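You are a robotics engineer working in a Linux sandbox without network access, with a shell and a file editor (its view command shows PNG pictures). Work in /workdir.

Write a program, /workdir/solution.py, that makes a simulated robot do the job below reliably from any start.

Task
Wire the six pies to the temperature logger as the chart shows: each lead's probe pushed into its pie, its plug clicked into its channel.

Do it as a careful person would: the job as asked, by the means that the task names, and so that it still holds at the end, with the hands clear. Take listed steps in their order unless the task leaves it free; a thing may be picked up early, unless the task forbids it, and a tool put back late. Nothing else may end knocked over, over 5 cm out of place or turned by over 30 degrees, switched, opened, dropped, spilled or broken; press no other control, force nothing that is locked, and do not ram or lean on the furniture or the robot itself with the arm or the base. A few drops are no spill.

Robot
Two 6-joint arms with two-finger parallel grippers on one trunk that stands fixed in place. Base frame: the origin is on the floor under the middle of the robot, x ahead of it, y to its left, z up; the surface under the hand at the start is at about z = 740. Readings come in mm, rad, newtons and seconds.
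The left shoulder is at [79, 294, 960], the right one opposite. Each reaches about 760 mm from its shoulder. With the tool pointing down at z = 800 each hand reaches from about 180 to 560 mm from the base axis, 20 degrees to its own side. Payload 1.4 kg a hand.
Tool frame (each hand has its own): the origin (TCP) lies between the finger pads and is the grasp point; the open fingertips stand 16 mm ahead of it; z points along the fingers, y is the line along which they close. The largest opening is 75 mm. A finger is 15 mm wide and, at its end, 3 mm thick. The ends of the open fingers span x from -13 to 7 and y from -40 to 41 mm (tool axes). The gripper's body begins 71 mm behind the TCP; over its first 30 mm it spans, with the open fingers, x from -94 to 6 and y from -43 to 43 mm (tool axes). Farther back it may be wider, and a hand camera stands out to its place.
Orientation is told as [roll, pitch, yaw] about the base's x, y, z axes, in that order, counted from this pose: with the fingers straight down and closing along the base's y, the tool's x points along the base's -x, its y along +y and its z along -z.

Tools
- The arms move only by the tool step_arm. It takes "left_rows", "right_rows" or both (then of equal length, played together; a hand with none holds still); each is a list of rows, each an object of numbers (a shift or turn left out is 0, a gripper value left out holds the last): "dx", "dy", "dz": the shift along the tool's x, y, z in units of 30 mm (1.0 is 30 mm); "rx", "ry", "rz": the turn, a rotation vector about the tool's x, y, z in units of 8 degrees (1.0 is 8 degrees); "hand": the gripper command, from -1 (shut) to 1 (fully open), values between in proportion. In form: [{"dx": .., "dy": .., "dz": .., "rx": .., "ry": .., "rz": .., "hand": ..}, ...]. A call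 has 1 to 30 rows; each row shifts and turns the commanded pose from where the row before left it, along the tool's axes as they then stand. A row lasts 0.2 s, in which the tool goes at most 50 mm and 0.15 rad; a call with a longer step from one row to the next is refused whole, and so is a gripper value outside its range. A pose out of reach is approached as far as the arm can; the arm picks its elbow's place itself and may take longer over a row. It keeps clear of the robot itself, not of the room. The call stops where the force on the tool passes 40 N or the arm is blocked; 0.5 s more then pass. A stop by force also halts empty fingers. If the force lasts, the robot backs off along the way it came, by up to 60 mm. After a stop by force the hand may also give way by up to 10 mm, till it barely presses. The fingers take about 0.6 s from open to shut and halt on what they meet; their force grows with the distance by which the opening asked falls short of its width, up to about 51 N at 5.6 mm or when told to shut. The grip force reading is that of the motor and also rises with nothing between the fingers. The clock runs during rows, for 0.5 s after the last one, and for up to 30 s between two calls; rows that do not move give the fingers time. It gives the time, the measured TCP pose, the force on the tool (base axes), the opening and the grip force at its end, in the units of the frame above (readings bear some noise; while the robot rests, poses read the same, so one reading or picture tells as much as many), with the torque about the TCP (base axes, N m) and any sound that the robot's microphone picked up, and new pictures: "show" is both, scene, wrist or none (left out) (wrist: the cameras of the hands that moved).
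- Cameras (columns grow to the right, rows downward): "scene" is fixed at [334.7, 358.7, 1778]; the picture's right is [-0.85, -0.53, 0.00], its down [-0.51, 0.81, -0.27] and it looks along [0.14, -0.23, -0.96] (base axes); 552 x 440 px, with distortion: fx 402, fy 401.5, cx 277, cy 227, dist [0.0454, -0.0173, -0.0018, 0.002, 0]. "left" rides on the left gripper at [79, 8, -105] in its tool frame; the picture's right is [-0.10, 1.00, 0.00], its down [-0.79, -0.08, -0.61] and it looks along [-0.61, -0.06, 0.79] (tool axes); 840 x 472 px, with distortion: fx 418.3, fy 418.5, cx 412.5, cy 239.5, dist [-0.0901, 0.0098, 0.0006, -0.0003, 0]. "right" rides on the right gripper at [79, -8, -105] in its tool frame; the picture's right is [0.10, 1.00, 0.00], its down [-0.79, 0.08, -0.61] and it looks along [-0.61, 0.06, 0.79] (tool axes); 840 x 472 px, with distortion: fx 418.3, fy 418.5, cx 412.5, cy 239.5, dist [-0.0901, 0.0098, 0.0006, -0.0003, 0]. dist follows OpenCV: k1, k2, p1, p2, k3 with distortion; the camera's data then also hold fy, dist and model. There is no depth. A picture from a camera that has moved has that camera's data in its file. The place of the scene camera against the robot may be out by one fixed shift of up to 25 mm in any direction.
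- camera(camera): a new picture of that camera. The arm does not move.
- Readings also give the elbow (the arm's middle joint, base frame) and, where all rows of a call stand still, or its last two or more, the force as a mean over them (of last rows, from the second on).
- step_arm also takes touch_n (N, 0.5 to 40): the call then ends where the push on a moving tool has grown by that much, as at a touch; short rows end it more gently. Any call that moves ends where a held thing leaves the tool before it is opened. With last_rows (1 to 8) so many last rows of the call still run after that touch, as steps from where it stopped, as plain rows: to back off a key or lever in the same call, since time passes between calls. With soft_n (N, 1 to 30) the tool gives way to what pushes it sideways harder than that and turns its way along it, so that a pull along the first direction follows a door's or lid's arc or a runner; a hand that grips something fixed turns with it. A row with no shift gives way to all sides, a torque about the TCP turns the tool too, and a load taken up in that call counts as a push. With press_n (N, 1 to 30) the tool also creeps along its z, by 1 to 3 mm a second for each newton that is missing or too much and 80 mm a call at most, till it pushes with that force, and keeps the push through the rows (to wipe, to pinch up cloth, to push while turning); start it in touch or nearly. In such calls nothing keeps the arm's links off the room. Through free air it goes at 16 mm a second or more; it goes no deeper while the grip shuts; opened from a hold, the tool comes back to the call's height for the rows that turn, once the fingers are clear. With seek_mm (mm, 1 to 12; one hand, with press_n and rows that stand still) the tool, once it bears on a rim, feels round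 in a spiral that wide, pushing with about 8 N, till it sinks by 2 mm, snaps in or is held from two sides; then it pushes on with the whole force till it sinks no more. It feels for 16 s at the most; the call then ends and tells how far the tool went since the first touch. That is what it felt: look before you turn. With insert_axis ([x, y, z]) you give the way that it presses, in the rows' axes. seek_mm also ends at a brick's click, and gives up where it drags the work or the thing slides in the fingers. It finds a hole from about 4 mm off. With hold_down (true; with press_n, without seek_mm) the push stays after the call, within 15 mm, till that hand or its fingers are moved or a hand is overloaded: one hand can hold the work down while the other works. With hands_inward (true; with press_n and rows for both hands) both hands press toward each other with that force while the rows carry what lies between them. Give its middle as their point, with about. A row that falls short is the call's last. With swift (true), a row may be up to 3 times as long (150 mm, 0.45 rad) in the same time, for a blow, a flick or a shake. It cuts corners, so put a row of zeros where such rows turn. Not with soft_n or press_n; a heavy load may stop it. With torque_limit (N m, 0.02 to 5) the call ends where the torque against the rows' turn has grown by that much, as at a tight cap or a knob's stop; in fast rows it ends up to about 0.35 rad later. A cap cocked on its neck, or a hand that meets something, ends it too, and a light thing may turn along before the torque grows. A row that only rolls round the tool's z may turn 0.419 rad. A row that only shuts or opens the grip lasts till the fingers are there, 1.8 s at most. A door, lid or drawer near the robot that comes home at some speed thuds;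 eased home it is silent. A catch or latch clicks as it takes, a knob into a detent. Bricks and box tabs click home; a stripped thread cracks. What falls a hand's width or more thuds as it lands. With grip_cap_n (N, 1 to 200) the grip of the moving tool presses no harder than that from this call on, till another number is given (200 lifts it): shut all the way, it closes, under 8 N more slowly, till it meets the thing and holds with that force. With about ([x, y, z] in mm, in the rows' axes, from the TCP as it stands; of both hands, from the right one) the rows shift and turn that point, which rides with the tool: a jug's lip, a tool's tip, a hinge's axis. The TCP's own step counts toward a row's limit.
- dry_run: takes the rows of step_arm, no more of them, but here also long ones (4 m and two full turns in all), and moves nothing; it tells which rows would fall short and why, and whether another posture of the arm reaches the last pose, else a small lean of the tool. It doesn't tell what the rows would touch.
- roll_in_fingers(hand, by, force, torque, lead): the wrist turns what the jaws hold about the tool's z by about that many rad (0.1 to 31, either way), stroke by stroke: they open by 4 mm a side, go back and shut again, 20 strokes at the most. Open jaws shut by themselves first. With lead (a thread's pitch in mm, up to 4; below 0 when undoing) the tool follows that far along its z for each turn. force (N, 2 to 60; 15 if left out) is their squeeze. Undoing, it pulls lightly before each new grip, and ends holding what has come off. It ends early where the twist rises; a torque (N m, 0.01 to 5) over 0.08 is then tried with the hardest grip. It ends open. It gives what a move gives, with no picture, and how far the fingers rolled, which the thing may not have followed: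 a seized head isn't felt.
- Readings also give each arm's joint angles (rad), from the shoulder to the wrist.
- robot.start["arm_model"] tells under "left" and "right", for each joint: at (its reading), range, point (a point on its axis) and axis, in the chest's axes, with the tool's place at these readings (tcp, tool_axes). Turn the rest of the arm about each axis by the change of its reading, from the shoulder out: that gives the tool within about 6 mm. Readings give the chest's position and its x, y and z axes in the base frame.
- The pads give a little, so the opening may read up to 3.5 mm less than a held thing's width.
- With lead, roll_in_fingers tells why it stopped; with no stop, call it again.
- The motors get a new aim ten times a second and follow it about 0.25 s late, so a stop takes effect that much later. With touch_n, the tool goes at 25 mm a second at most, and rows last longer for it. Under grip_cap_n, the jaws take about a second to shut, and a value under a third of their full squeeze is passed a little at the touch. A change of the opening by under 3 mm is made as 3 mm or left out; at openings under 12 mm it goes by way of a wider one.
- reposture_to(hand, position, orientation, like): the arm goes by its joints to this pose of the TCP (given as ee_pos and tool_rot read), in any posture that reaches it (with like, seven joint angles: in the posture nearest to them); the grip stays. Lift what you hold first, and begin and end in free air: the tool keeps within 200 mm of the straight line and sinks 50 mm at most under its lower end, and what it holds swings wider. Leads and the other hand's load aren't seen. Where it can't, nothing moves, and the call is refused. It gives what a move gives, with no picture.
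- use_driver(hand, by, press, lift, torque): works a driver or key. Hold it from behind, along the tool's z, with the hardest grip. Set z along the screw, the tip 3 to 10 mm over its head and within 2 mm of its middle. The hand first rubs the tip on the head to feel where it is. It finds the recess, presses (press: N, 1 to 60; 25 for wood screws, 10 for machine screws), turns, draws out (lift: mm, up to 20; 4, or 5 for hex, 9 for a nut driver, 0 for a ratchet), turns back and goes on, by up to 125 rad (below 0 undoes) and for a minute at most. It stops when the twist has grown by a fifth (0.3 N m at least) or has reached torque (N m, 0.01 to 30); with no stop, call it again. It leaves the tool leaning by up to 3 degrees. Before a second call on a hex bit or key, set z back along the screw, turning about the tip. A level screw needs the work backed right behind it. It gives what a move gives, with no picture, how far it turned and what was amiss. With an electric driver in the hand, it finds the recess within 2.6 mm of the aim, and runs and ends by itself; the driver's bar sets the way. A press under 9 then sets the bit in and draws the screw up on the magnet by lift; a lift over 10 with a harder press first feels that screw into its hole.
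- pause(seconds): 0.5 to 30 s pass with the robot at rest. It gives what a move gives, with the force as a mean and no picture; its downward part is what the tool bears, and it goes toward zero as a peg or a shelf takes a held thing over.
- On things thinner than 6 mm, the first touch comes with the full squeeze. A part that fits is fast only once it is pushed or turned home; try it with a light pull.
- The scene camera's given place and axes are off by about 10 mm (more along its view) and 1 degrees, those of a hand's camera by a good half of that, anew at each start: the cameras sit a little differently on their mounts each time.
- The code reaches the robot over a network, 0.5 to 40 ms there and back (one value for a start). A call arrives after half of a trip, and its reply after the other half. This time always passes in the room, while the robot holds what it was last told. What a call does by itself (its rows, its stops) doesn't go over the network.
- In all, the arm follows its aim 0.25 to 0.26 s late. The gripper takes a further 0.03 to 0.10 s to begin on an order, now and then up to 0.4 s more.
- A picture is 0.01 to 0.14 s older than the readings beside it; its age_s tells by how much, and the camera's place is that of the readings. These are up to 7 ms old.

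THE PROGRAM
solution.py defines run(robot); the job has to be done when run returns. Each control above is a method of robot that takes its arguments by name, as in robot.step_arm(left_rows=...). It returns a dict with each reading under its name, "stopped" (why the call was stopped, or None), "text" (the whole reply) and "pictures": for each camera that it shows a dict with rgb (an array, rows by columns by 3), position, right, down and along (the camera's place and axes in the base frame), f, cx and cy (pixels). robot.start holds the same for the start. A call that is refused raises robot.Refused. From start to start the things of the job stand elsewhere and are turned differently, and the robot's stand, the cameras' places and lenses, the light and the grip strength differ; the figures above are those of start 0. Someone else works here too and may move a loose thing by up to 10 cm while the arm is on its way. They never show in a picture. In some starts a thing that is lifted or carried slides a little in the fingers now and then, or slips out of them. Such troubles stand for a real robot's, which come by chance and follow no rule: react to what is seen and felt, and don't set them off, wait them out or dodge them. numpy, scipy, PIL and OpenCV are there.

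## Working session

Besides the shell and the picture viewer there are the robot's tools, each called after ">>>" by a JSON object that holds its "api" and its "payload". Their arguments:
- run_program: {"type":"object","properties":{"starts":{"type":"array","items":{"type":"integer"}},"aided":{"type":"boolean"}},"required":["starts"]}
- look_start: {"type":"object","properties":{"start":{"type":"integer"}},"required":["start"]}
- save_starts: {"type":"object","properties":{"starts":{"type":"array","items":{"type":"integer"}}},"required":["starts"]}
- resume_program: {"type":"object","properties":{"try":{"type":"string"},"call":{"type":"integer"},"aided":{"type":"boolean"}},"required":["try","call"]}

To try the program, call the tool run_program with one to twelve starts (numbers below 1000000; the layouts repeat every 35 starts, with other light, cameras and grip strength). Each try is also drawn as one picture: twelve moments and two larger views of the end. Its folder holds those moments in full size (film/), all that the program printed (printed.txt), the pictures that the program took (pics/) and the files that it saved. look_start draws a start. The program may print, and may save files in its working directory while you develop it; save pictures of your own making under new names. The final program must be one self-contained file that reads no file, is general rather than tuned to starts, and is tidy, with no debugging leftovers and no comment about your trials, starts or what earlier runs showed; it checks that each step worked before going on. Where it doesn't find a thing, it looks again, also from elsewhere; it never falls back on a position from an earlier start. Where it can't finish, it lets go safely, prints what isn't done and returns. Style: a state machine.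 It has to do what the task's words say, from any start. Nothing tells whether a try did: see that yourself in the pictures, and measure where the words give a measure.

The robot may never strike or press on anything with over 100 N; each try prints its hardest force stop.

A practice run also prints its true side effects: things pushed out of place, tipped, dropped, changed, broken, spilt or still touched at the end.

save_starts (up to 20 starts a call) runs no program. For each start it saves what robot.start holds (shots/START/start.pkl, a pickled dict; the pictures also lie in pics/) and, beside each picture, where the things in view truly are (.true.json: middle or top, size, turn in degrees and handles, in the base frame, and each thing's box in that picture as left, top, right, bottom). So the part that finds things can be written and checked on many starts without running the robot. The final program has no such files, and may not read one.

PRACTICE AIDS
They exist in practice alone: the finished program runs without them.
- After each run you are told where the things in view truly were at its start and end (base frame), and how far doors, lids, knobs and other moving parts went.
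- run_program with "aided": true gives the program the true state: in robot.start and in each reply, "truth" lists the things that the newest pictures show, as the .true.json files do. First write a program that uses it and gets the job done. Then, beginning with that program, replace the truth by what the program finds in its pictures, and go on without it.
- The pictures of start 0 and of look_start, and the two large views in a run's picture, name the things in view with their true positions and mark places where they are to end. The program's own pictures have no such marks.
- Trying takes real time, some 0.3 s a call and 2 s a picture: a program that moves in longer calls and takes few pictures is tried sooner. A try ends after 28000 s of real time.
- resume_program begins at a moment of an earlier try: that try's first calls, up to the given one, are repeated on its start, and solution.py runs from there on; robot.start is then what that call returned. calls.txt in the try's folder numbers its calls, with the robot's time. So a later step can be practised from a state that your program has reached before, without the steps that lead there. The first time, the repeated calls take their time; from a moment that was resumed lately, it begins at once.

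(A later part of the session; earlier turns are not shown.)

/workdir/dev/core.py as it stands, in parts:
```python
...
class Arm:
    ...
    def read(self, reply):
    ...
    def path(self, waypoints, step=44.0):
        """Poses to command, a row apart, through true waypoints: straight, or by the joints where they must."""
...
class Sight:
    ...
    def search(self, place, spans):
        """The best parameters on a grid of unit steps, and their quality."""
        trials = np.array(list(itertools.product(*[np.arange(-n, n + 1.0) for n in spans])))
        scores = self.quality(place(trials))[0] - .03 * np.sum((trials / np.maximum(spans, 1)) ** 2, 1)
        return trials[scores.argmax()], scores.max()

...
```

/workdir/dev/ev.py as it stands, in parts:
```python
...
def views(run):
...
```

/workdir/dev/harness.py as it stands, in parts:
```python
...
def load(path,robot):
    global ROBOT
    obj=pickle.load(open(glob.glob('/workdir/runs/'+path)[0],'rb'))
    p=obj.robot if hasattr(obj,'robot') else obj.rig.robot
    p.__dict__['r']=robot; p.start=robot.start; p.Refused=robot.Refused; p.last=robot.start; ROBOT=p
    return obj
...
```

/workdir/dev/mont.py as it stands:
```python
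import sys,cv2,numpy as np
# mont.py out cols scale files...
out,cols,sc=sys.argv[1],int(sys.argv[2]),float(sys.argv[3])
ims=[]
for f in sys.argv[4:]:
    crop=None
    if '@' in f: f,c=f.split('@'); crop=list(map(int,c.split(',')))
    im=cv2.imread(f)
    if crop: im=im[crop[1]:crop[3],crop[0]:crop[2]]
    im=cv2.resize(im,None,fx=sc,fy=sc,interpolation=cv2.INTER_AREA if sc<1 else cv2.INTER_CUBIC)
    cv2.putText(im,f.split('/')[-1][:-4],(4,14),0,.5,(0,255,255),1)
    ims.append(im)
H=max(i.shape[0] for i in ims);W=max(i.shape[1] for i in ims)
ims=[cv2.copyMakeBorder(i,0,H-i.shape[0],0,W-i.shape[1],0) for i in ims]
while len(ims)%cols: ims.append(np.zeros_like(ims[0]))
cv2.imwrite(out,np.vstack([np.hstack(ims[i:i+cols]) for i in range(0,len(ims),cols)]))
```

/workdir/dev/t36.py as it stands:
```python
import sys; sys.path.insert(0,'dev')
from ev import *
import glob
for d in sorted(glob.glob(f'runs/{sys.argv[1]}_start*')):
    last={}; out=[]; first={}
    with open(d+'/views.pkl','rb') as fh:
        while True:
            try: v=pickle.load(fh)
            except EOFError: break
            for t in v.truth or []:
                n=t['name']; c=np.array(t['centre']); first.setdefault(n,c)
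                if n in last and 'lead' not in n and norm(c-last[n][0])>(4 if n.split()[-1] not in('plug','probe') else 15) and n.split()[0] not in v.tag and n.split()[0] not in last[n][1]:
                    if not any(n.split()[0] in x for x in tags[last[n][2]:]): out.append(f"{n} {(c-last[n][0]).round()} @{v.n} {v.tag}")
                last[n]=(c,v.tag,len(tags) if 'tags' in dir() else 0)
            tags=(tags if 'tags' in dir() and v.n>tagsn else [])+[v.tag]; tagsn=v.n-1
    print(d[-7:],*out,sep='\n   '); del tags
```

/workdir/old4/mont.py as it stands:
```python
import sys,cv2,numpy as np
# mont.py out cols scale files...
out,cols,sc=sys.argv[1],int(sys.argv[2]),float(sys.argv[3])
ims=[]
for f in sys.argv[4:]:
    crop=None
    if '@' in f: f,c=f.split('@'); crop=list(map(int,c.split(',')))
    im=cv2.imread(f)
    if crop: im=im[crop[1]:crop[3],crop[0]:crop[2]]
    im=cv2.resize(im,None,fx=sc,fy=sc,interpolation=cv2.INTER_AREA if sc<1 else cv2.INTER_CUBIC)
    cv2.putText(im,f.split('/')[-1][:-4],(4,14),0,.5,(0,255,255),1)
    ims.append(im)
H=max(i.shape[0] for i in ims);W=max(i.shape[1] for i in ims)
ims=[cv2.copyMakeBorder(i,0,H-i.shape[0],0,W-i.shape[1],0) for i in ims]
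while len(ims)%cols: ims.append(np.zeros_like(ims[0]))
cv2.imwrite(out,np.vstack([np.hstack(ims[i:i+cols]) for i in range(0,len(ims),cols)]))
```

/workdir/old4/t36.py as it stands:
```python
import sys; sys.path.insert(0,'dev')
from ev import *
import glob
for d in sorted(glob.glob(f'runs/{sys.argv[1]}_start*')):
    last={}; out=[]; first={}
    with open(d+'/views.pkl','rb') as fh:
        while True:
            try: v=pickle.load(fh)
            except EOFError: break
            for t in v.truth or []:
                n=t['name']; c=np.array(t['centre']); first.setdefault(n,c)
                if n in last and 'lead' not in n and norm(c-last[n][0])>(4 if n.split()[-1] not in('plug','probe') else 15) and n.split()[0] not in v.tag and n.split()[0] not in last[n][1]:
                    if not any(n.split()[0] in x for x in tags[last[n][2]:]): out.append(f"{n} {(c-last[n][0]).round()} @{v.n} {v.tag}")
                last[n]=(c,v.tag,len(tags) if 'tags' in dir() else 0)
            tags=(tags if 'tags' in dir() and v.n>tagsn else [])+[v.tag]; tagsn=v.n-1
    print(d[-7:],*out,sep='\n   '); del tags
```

```bash
cd /workdir; cat > dev/st6.py <<'E'
import re,sys,glob,collections
c=collections.Counter()
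for d in sorted(glob.glob(f'runs/{sys.argv[1]}_start*'),key=lambda s:int(s.split('start')[1])):
    L=open(d+'/log.txt').read().split('\n')
    for i,l in enumerate(L):
        if 'STATE' in l and '_enter' in l:
            j=i+1; T=[]
            while 'STATE' not in L[j]:
                m=re.search(r'\[(\d+) \d+\] touch \d+ miss (\S+) (\S+) seen (\w)\w+ depth (\S+)',L[j])
                if m: T.append(f'{m[1]}:({m[2]},{m[3]}){m[4]}d{m[5]}')
                m=re.search(r'\] (sink|caught) (\S+)',L[j])
                if m: T[-1]+=f' {m[1][0]}{m[2]}'
                j+=1
            c[l.split()[3].split('_')[1],len(T),'push' in L[j]]+=1
            if len(T)>int(sys.argv[2]) or 'push' not in L[j]: print(d[-3:],l.split()[3],'push' in L[j],*T)
print(sorted(c.items()))
E
python3 dev/st6.py 031 2 | cut -c1-330; python3 dev/t36.py 031 | cut -c1-200 | head -70
```

```text
t87 purple_probe_enter True 514:(-7.7,-1.1)Td-1.1 519:(0.5,1.5)Td0.3 525:(-0.6,-2.0)Td-0.0 531:(2.7,2.0)Td0.8 537:(-1.1,-2.6)Td0.5 541:(4.8,1.6)Td0.4 547:(1.4,-0.1)Td3.7 s12.9 c1.8 c4.6
t87 blue_plug_enter True 847:(-5.0,0.0)Fd0.8 854:(-0.7,-2.9)Td0.4 858:(0.0,0.0)Fd2.3 s8.4 c2.7 c5.2
t87 red_plug_enter True 999:(-5.0,0.0)Fd0.6 s2.0 1008:(2.5,-2.5)Td2.0 1012:(0.0,0.0)Fd-0.1 s9.0 c2.7 c4.9
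t90 green_plug_enter True 557:(-5.0,0.0)Fd-6.4 564:(-6.6,0.7)Td-6.8 568:(0.0,0.0)Fd3.2 s9.6 c3.0 c5.3
t90 green_probe_enter True 641:(-1.6,0.6)Td-0.0 648:(-1.3,-0.1)Td0.8 654:(1.9,-1.3)Td0.8 s10.1 c2.8 c4.7
t90 blue_plug_enter True 808:(-7.3,0.4)Td-1.3 813:(-2.1,0.6)Td0.3 819:(0.0,0.0)Fd4.4 s10.4 c4.7 c6.2
t92 white_probe_enter True 787:(-8.7,-3.1)Td-6.5 792:(0.0,0.0)Fd2.3 s2.4 800:(0.0,0.0)Fd5.0 s5.2 c8.2 c21.1 810:(10.3,1.6)Td4.8 s4.7 c7.6 c20.0 822:(11.1,-0.1)Td14.4 s16.5 c1.5 c3.5
t92 purple_probe_enter False 1092:(-1.3,-1.0)Td-0.7 1099:(2.3,1.0)Td-1.6 1105:(-1.6,-0.5)Td-2.6 1111:(2.9,-0.1)Td-2.8 1117:(-0.7,0.7)Td-2.9 1123:(1.9,-2.2)Td-2.7 1129:(-4.6,2.3)Td-3.1
t93 black_plug_enter True 181:(-2.7,-1.3)Td0.7 s3.6 189:(-1.1,-1.1)Td1.5 s3.7 197:(10.8,-0.0)Td5.0 s10.0 c3.8 c7.1
t94 white_probe_enter False 749:(-2.0,0.7)Td-0.1 756:(2.3,-0.7)Td2.1 s2.3 764:(2.2,0.8)Td3.2 s3.3 772:(1.9,-0.9)Td3.8 s4.0 780:(1.8,0.3)Td4.4 s4.6 c11.3 790:(2.3,-0.4)Td4.9 s4.9 c11.5 800:(-1.8,1.2)Td2.4 s2.6
t94 white_probe_enter False 814:(-8.1,2.6)Td-1.3 819:(2.0,0.0)Td0.1 825:(1.6,-0.0)Td-0.6 831:(1.8,0.2)Td-0.6 837:(1.9,-0.4)Td-1.4 843:(1.1,-0.9)Td-0.9 849:(-1.6,-1.1)Td-1.1
t94 white_probe_enter False 861:(-6.9,2.2)Td-0.1 866:(-1.4,0.0)Td-0.4 872:(-1.6,-0.6)Td-1.5 878:(2.3,0.6)Td-2.3 884:(-1.6,-0.6)Td-2.9 890:(2.2,0.8)Td-3.6 896:(-1.4,-0.0)Td-4.0
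t94 white_plug_enter True 1052:(-5.0,0.0)Fd-2.9 1059:(0.0,0.0)Fd-2.4 1065:(0.0,0.0)Fd-2.1 1071:(1.5,-0.0)Fd1.8 s6.2 c2.2 c5.0
t95 red_plug_enter True 641:(-5.0,-0.0)Fd-0.5 648:(0.0,0.0)Fd-1.2 654:(0.0,0.0)Fd-1.1 660:(1.5,0.0)Fd3.1 s6.5 c2.8 c4.7
t98 black_plug_enter True 183:(-3.2,-1.5)Td1.7 188:(-0.1,0.5)Td-0.7 194:(-1.3,-0.6)Td-0.8 200:(9.3,0.4)Td2.9 s8.9 c3.8 c6.6
t98 blue_plug_enter True 1011:(-3.3,-1.1)Td1.9 1016:(0.3,-0.2)Td0.1 1022:(-1.4,-0.0)Td-0.2 1028:(1.5,-0.0)Fd3.6 s10.6 c2.5 c5.1
t99 white_plug_enter False 334:(-14.1,-0.4)Td-16.0 339:(14.1,0.4)Td31.8 s32.8 c15.8 347:(14.1,0.4)Td32.3 s33.7 c15.3 355:(13.9,0.2)Td35.6 s38.4 c16.6 363:(-13.7,-0.8)Td20.8 367:(-3.3,-8.6)Td0.5 371:(-4.4,4.2)Td-0.5
t99 white_plug_enter False 381:(12.2,4.0)Td12.4 386:(7.4,-3.5)Td0.8 390:(-7.0,3.2)Td-1.8
t99 red_plug_enter True 1071:(-5.0,-0.0)Fd-0.3 1078:(0.0,0.0)Fd-0.4 1084:(0.0,0.0)Fd-0.4 1090:(1.5,0.0)Fd1.2 s8.8 c1.4 c4.7
100 green_plug_enter True 258:(-6.8,-3.3)Td-1.8 263:(-0.7,-0.6)Td0.3 269:(2.0,0.2)Td-0.7 s7.6 c2.2 c6.3
100 white_plug_enter True 806:(-5.0,-0.0)Fd0.3 813:(0.0,0.0)Fd0.9 819:(0.0,0.0)Fd0.3 825:(1.5,-0.0)Fd-0.9 831:(-1.5,0.0)Fd-1.9 837:(3.0,-1.0)Fd-2.2 s5.6 c2.8 c5.3
[(('plug', 1, True), 2), (('plug', 2, True), 49), (('plug', 3, False), 1), (('plug', 3, True), 6), (('plug', 4, True), 5), (('plug', 6, True), 1), (('plug', 7, False), 1), (('probe', 1, True), 2), (('probe', 2, True), 58), (('probe', 3, True), 1), (('probe', 5, True), 1), (('probe', 7, False), 4), (('probe', 7, True), 1)]
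tart100
   black plug [-25.  -1.   0.] @231 green_plug_swing
start84
   white probe [-41. -74.   0.] @227 green_plug_seek
   white plug [-23. -51.   0.] @227 green_plug_seek
start87
start88
   purple probe [ 2. 36.  0.] @709 white_probe_swing
   purple probe [-32.  62.   0.] @771 white_plug_approach
   purple probe [-13.  -8.  11.] @786 white_plug_pick
start89
   black plug [-16.  -1.   0.] @527 green_plug_pick
   black plug [ 0. 18.  2.] @606 green_probe_swing
   white plug [ 2. 18.  1.] @606 green_probe_swing
start90
   black probe [-36. 169.   0.] @851 red_probe_seek
   black plug [-22.  80.   0.] @851 red_probe_seek
   white probe [-59. 206.   0.] @851 red_probe_seek
   white plug [-22.  80.   0.] @851 red_probe_seek
   purple probe [-66. 176.   0.] @851 red_probe_seek
   purple plug [-21.  80.   0.] @851 red_probe_seek
   green probe [-29. 199.   0.] @853 red_probe_seek
   green plug [-23.  81.   0.] @853 red_probe_seek
start92
start93
start94
start95
start98
   red plug [-18. -12.  -1.] @700 blue_probe_swing
   red plug [ 10. -23.   0.] @718 blue_probe_hover
   blue plug [-21.  12.   0.] @852 red_probe_hover
   blue plug [19. 36.  4.] @930 red_plug_hover
start99
```

```bash
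cd /workdir; python3 dev/mont.py tmp/m.png 6 0.6 runs/031_start94/dbg/{0749,0756,0764,0790,0819,0825,0866,0872,0896}_touch.png runs/031_start92/dbg/{1092,1099,1105}_touch.png; awk -F'[][ ]' '$2>=735 && $2<=772' runs/031_start94/log.txt | cut -c1-170; python3 - <<'E'
import sys; sys.path.insert(0,'dev')
import pickle,harness as H
from core import *
fh=open('runs/031_start94/views.pkl','rb')
while 1:
    try: v=pickle.load(fh)
    except EOFError: break
    if 740<v.n<900: print(v.n,[(t['centre'],t.get('tilt'),t.get('yaw')) for t in v.truth if t['name']=='white probe'])
E
```

```text
[735 679] watch [-4.6  1.2  6.3] swing 29.9 q0.84 seen1.00 w11.3
[735 679] aim 31 lead 5.8 lever 7.5 slid [-1.3  0.6 -2.2] [ 0.1 -1.7  0. ] 3.4
[737 682] nudge left asked 13.9 left [-1.1  0.4  0.9] F [ 0.6 -0.1  2. ]
[738 682] watch [-1.8  1.   4.9] swing 29.7 q0.84 seen1.00 w10.4
[740 687] in hand [2.6 0.2 9.4] swing 29.5 skew -0.1 farther 2.5 q0.50 seen0.80 w10.4 needle 1.00
[740 687] STATE white_probe_hover cpu39
[740 687] stance [42.4  0. ] merit 0.95
[743 689] holes 5 {5: [-0.5, 0.6]}
[743 689] STATE white_probe_enter cpu39
[744 690] nudge right asked 14.6 left [ 1.3 -0.9 -0.5] F [-0.4 -0.4  0.4]
[745 690] in hand [2.3 0.2 9.3] swing 30.9 skew -0.3 farther 2.1 q0.45 seen0.80 w10.4 needle 1.00
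[745 690] holes 5 {5: [-0.2, 1.0]}
[749 694] in hand [4.1 0.2 9.4] swing 32.0 skew -0.6 farther 0.9 q0.39 seen0.82 w10.4 needle 1.00
[749 694] touch 0 miss -2.0 0.7 seen True depth -0.1 by reading [-1.3  1.1 -0.1] [0.7 1.1 4.3]
[751 696] stir 0.3 [-2.3 -0.6 -0.2] [-1.1 -0.4  1.4]
[756 703] in hand [ 6.2 -0.1 10.2] swing 30.8 skew -0.4 farther 3.1 q0.42 seen0.86 w10.4 needle 1.00
[756 703] touch 1 miss 2.3 -0.7 seen True depth 2.1 by reading [ 1.1 -0.   2.1] [0.6 0.3 1.3]
[758 705] stir 1.9 [0.3 0.2 0. ] [-0.8 -0.1  3.7]
[760 706] sink 2.3 [-0.4  0.7  7.8]
[764 710] in hand [ 7.  -0.2 11. ] swing 32.1 skew -0.4 farther 3.9 q0.40 seen0.88 w10.4 needle 1.00
[764 710] touch 2 miss 2.2 0.8 seen True depth 3.2 by reading [0.2 1.1 3.2] [-1.9 -0.5  2.4]
[766 712] stir 3.2 [0.1 0.9 0. ] [ 0.3 -0.8  5. ]
[768 714] sink 3.3 [-0.5  0.   7.6]
[772 717] in hand [ 6.7 -0.  11.9] swing 33.2 skew -0.6 farther 5.1 q0.44 seen0.88 w10.4 needle 1.00
[772 717] touch 3 miss 1.9 -0.9 seen True depth 3.8 by reading [-0.6 -0.4  3.8] [3.9 2.5 2.7]
743 [([296.0, -158.0, 857.0], 2, -33.0)]
745 [([293.0, -156.0, 842.0], 1, -33.0)]
749 [([298.0, -153.0, 830.0], 0, -34.0)]
756 [([296.0, -154.0, 830.0], 0, -34.0)]
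764 [([299.0, -153.0, 830.0], 0, -34.0)]
772 [([298.0, -151.0, 830.0], 0, -34.0)]
780 [([301.0, -150.0, 830.0], 1, -34.0)]
790 [([300.0, -150.0, 830.0], 1, -34.0)]
800 [([305.0, -147.0, 830.0], 2, -34.0)]
808 [([296.0, -155.0, 860.0], 5, -14.0)]
810 [([296.0, -154.0, 846.0], 6, -14.0)]
814 [([300.0, -150.0, 829.0], 10, -13.0)]
819 [([294.0, -156.0, 829.0], 11, -14.0)]
825 [([295.0, -154.0, 829.0], 10, -13.0)]
831 [([295.0, -155.0, 829.0], 10, -14.0)]
837 [([295.0, -151.0, 829.0], 10, -13.0)]
843 [([294.0, -152.0, 829.0], 10, -13.0)]
849 [([297.0, -149.0, 829.0], 10, -14.0)]
855 [([294.0, -154.0, 848.0], 18, -5.0)]
857 [([295.0, -155.0, 841.0], 18, -4.0)]
861 [([298.0, -148.0, 829.0], 15, -4.0)]
866 [([295.0, -154.0, 829.0], 15, -4.0)]
872 [([294.0, -155.0, 829.0], 15, -4.0)]
878 [([293.0, -159.0, 829.0], 15, -4.0)]
884 [([294.0, -155.0, 829.0], 15, -4.0)]
890 [([294.0, -160.0, 829.0], 15, -5.0)]
896 [([294.0, -154.0, 829.0], 15, -4.0)]
```

View /workdir/tmp/m.png

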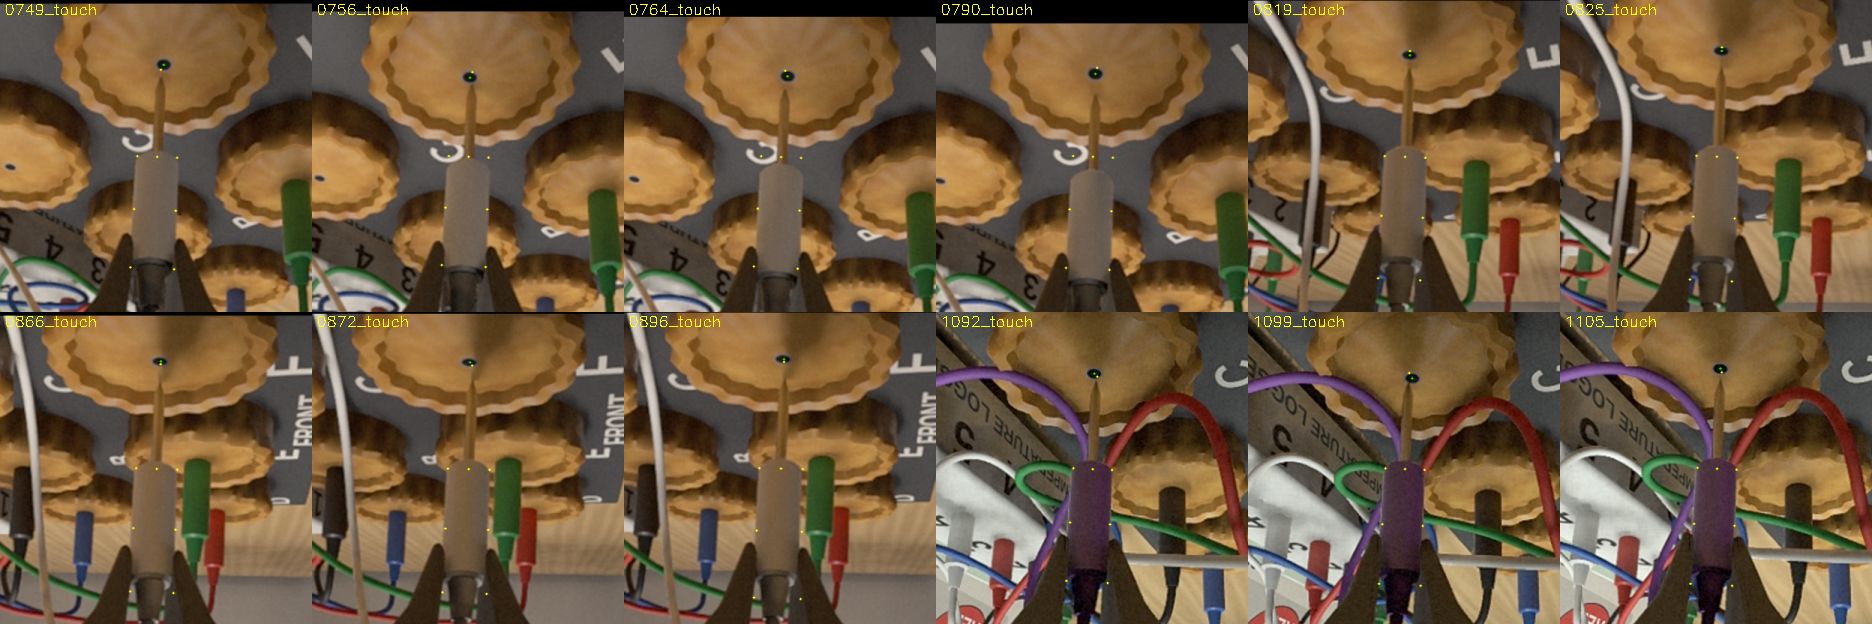

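```bash
cd /workdir; grep -n "STATE\|TROUBLE\|match\|MOVED\|holes\|empty" runs/031_start84/log.txt | cut -c1-150 | head -70
```

```text
1:[0 0] STATE survey cpu0
2:[68 63] STATE choose cpu4
3:[68 63] STATE black_probe_seek cpu4
6:[72 65] STATE black_probe_approach cpu5 [379.0, -244.0, 746.0] 90
9:[75 67] STATE black_probe_pick cpu5
19:[84 74] STATE black_probe_swing cpu6
36:[100 93] STATE black_probe_hover cpu6
38:[103 96] holes 1 {0: [-0.3, 1.9], 1: [-0.3, 1.5], 3: [-0.7, 1.5]}
39:[103 96] STATE black_probe_enter cpu6
42:[105 97] holes 1 {0: [-0.8, 2.2], 1: [-0.8, 1.7], 3: [-1.2, 2.0]}
51:[123 111] STATE black_probe_push cpu7
58:[136 119] STATE black_probe_release cpu7
59:[141 124] STATE choose cpu7 [429.0, -75.0, 798.0] 0
60:[141 124] STATE black_plug_seek cpu7
63:[145 128] STATE black_plug_approach cpu8 [372.0, -272.0, 748.0] 76
67:[148 130] STATE black_plug_pick cpu8
87:[164 142] STATE black_plug_swing cpu9
110:[184 165] STATE black_plug_hover cpu10
112:[187 168] holes 7 {6: [-1.9, 2.6], 7: [-1.9, 2.5], 8: [-1.8, 2.5]}
113:[187 168] STATE black_plug_enter cpu10
116:[189 169] holes 7 {6: [-1.3, 3.6], 7: [-1.4, 3.3], 8: [-1.3, 3.0]}
123:[203 180] STATE black_plug_push cpu11
131:[218 190] STATE black_plug_release cpu11
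132:[223 200] STATE choose cpu11 [520.0, -15.0, 807.0] 1
135:[225 203] STATE green_plug_seek cpu11
138:[229 207] STATE green_plug_approach cpu12 [495.0, 99.0, 746.0] 90
141:[232 209] STATE green_plug_pick cpu12
152:[241 216] STATE green_plug_swing cpu13
169:[257 235] STATE green_plug_hover cpu14
171:[260 237] holes 6 {}
172:[262 239] match logger [ -65.3 -101.7    6. ] 0.29 here 0.06
173:[262 239] TROUBLE the logger is not where it was
174:[262 239] STATE green_plug_recover cpu14 [447.0, -9.0, 931.0] 20
181:[277 258] STATE green_plug_retreat cpu15
182:[283 265] match tin [-63.5 -95.8 -24. ] 0.40 here -0.05
183:[285 266] match logger [102.    0.8   0. ] 0.39 here 0.03
184:[286 269] empty set()
185:[286 269] STATE choose cpu15 [482.0, 120.0, 748.0] 79
186:[286 269] STATE green_plug_seek cpu15
189:[290 272] STATE green_plug_approach cpu17 [482.0, 120.0, 748.0] 79
192:[293 274] STATE green_plug_pick cpu17
213:[310 289] STATE green_plug_swing cpu18
272:[357 331] STATE green_plug_hover cpu21
274:[360 333] holes 6 {}
275:[362 335] match logger [ -59.  -123.1    9. ] 0.30 here 0.02
276:[362 335] TROUBLE the logger is not where it was
277:[362 335] STATE green_plug_recover cpu21 [445.0, -8.0, 930.0] 26
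284:[377 353] STATE green_plug_retreat cpu21
285:[383 360] match tin [-63.5 -95.8 -24. ] 0.40 here -0.06
286:[385 362] match logger [102.6  26.2   0. ] 0.39 here 0.02
287:[386 364] empty set()
288:[386 364] STATE choose cpu22 [480.0, 124.0, 757.0] 90
289:[386 364] STATE green_probe_seek cpu22
292:[390 369] STATE green_probe_approach cpu23 [487.0, 148.0, 746.0] 90
296:[393 371] STATE green_probe_pick cpu24
303:[399 376] TROUBLE the green probe has moved
304:[399 376] STATE green_probe_recover cpu24 [503.0, 150.0, 746.0] 90
305:[401 377] STATE green_probe_retreat cpu24
306:[407 386] match tin [-29.3 -29.1 -24. ] 0.40 here -0.06
307:[409 388] match logger [102.    0.8   0. ] 0.39 here 0.02
308:[410 390] empty set()
309:[410 390] STATE choose cpu25 [503.0, 150.0, 746.0] 90
310:[410 390] STATE green_probe_seek cpu25
313:[414 395] STATE green_probe_approach cpu26 [503.0, 150.0, 746.0] 90
316:[417 397] STATE green_probe_pick cpu27
329:[427 405] TROUBLE the fingers did not close on the green probe alone
330:[427 405] STATE green_probe_recover cpu27 [520.0, 153.0, 746.0] 90
331:[429 406] STATE green_probe_retreat cpu27
332:[435 415] match tin [-29.3 -29.1 -24. ] 0.40 here -0.06
333:[437 416] match logger [102.   -0.7   0. ] 0.39 here 0.03
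```

View /workdir/runs/031_start84/film.png

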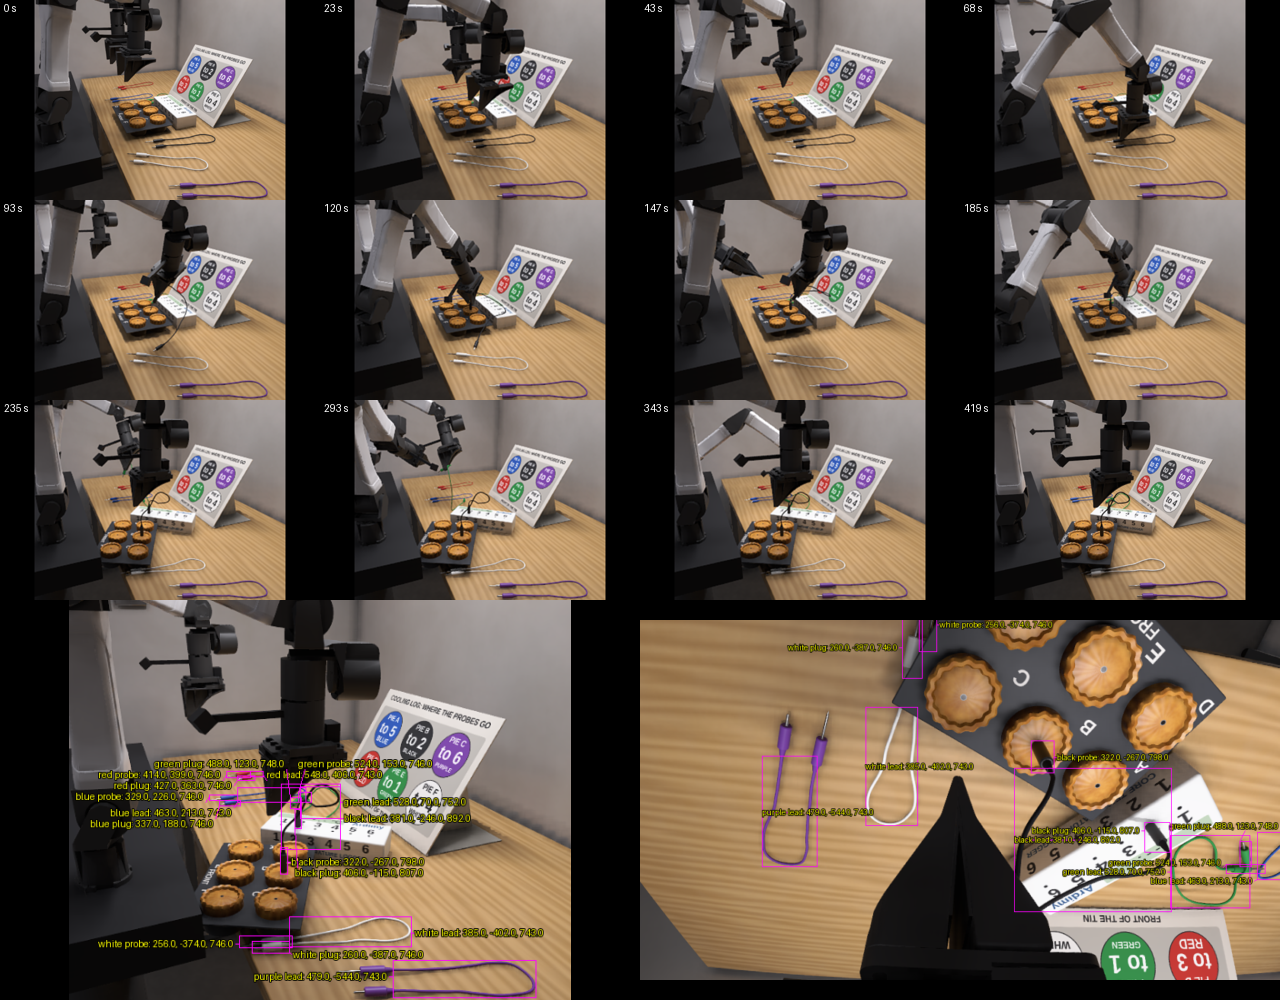

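```bash
cd /workdir; wc -l dev/p*.py; ls runs/031_start84 runs/031_start84/film; sed -n 205,232p runs/031_start84/calls.txt
```

```text
  317 dev/p1_geom.py
  381 dev/p2_arm.py
  295 dev/p3_ends.py
  260 dev/p4_survey.py
  214 dev/p5_pick.py
  119 dev/p6_pivot.py
  222 dev/p7_insert.py
  179 dev/p8_job.py
   13 dev/plot.py
 2000 total
runs/031_start84:
calls.txt
ck
dbg
film
film.png
log.txt
pics
printed.txt
solution.py
trace.txt
views.pkl

runs/031_start84/film:
00_0s.png
01_23s.png
02_43s.png
03_68s.png
04_93s.png
05_120s.png
06_147s.png
07_185s.png
08_235s.png
09_293s.png
10_343s.png
11_419s.png
205 181.2 s step_arm
206 181.2 s dry_run
207 182.3 s step_arm
208 182.3 s dry_run
209 183.5 s step_arm
210 183.5 s dry_run
211 184.6 s step_arm
212 184.7 s dry_run
213 185.8 s step_arm
214 185.8 s dry_run
215 187.2 s step_arm
216 187.2 s dry_run
217 188.5 s step_arm
218 189.5 s step_arm
219 195.2 s step_arm
220 196.4 s step_arm
221 197.9 s step_arm
222 197.9 s camera
223 200.0 s step_arm
224 202.1 s step_arm
225 202.9 s reposture_to
226 204.4 s step_arm
227 204.5 s camera
228 206.6 s step_arm
229 206.6 s camera
230 207.3 s dry_run
231 208.6 s step_arm
232 208.7 s camera
```

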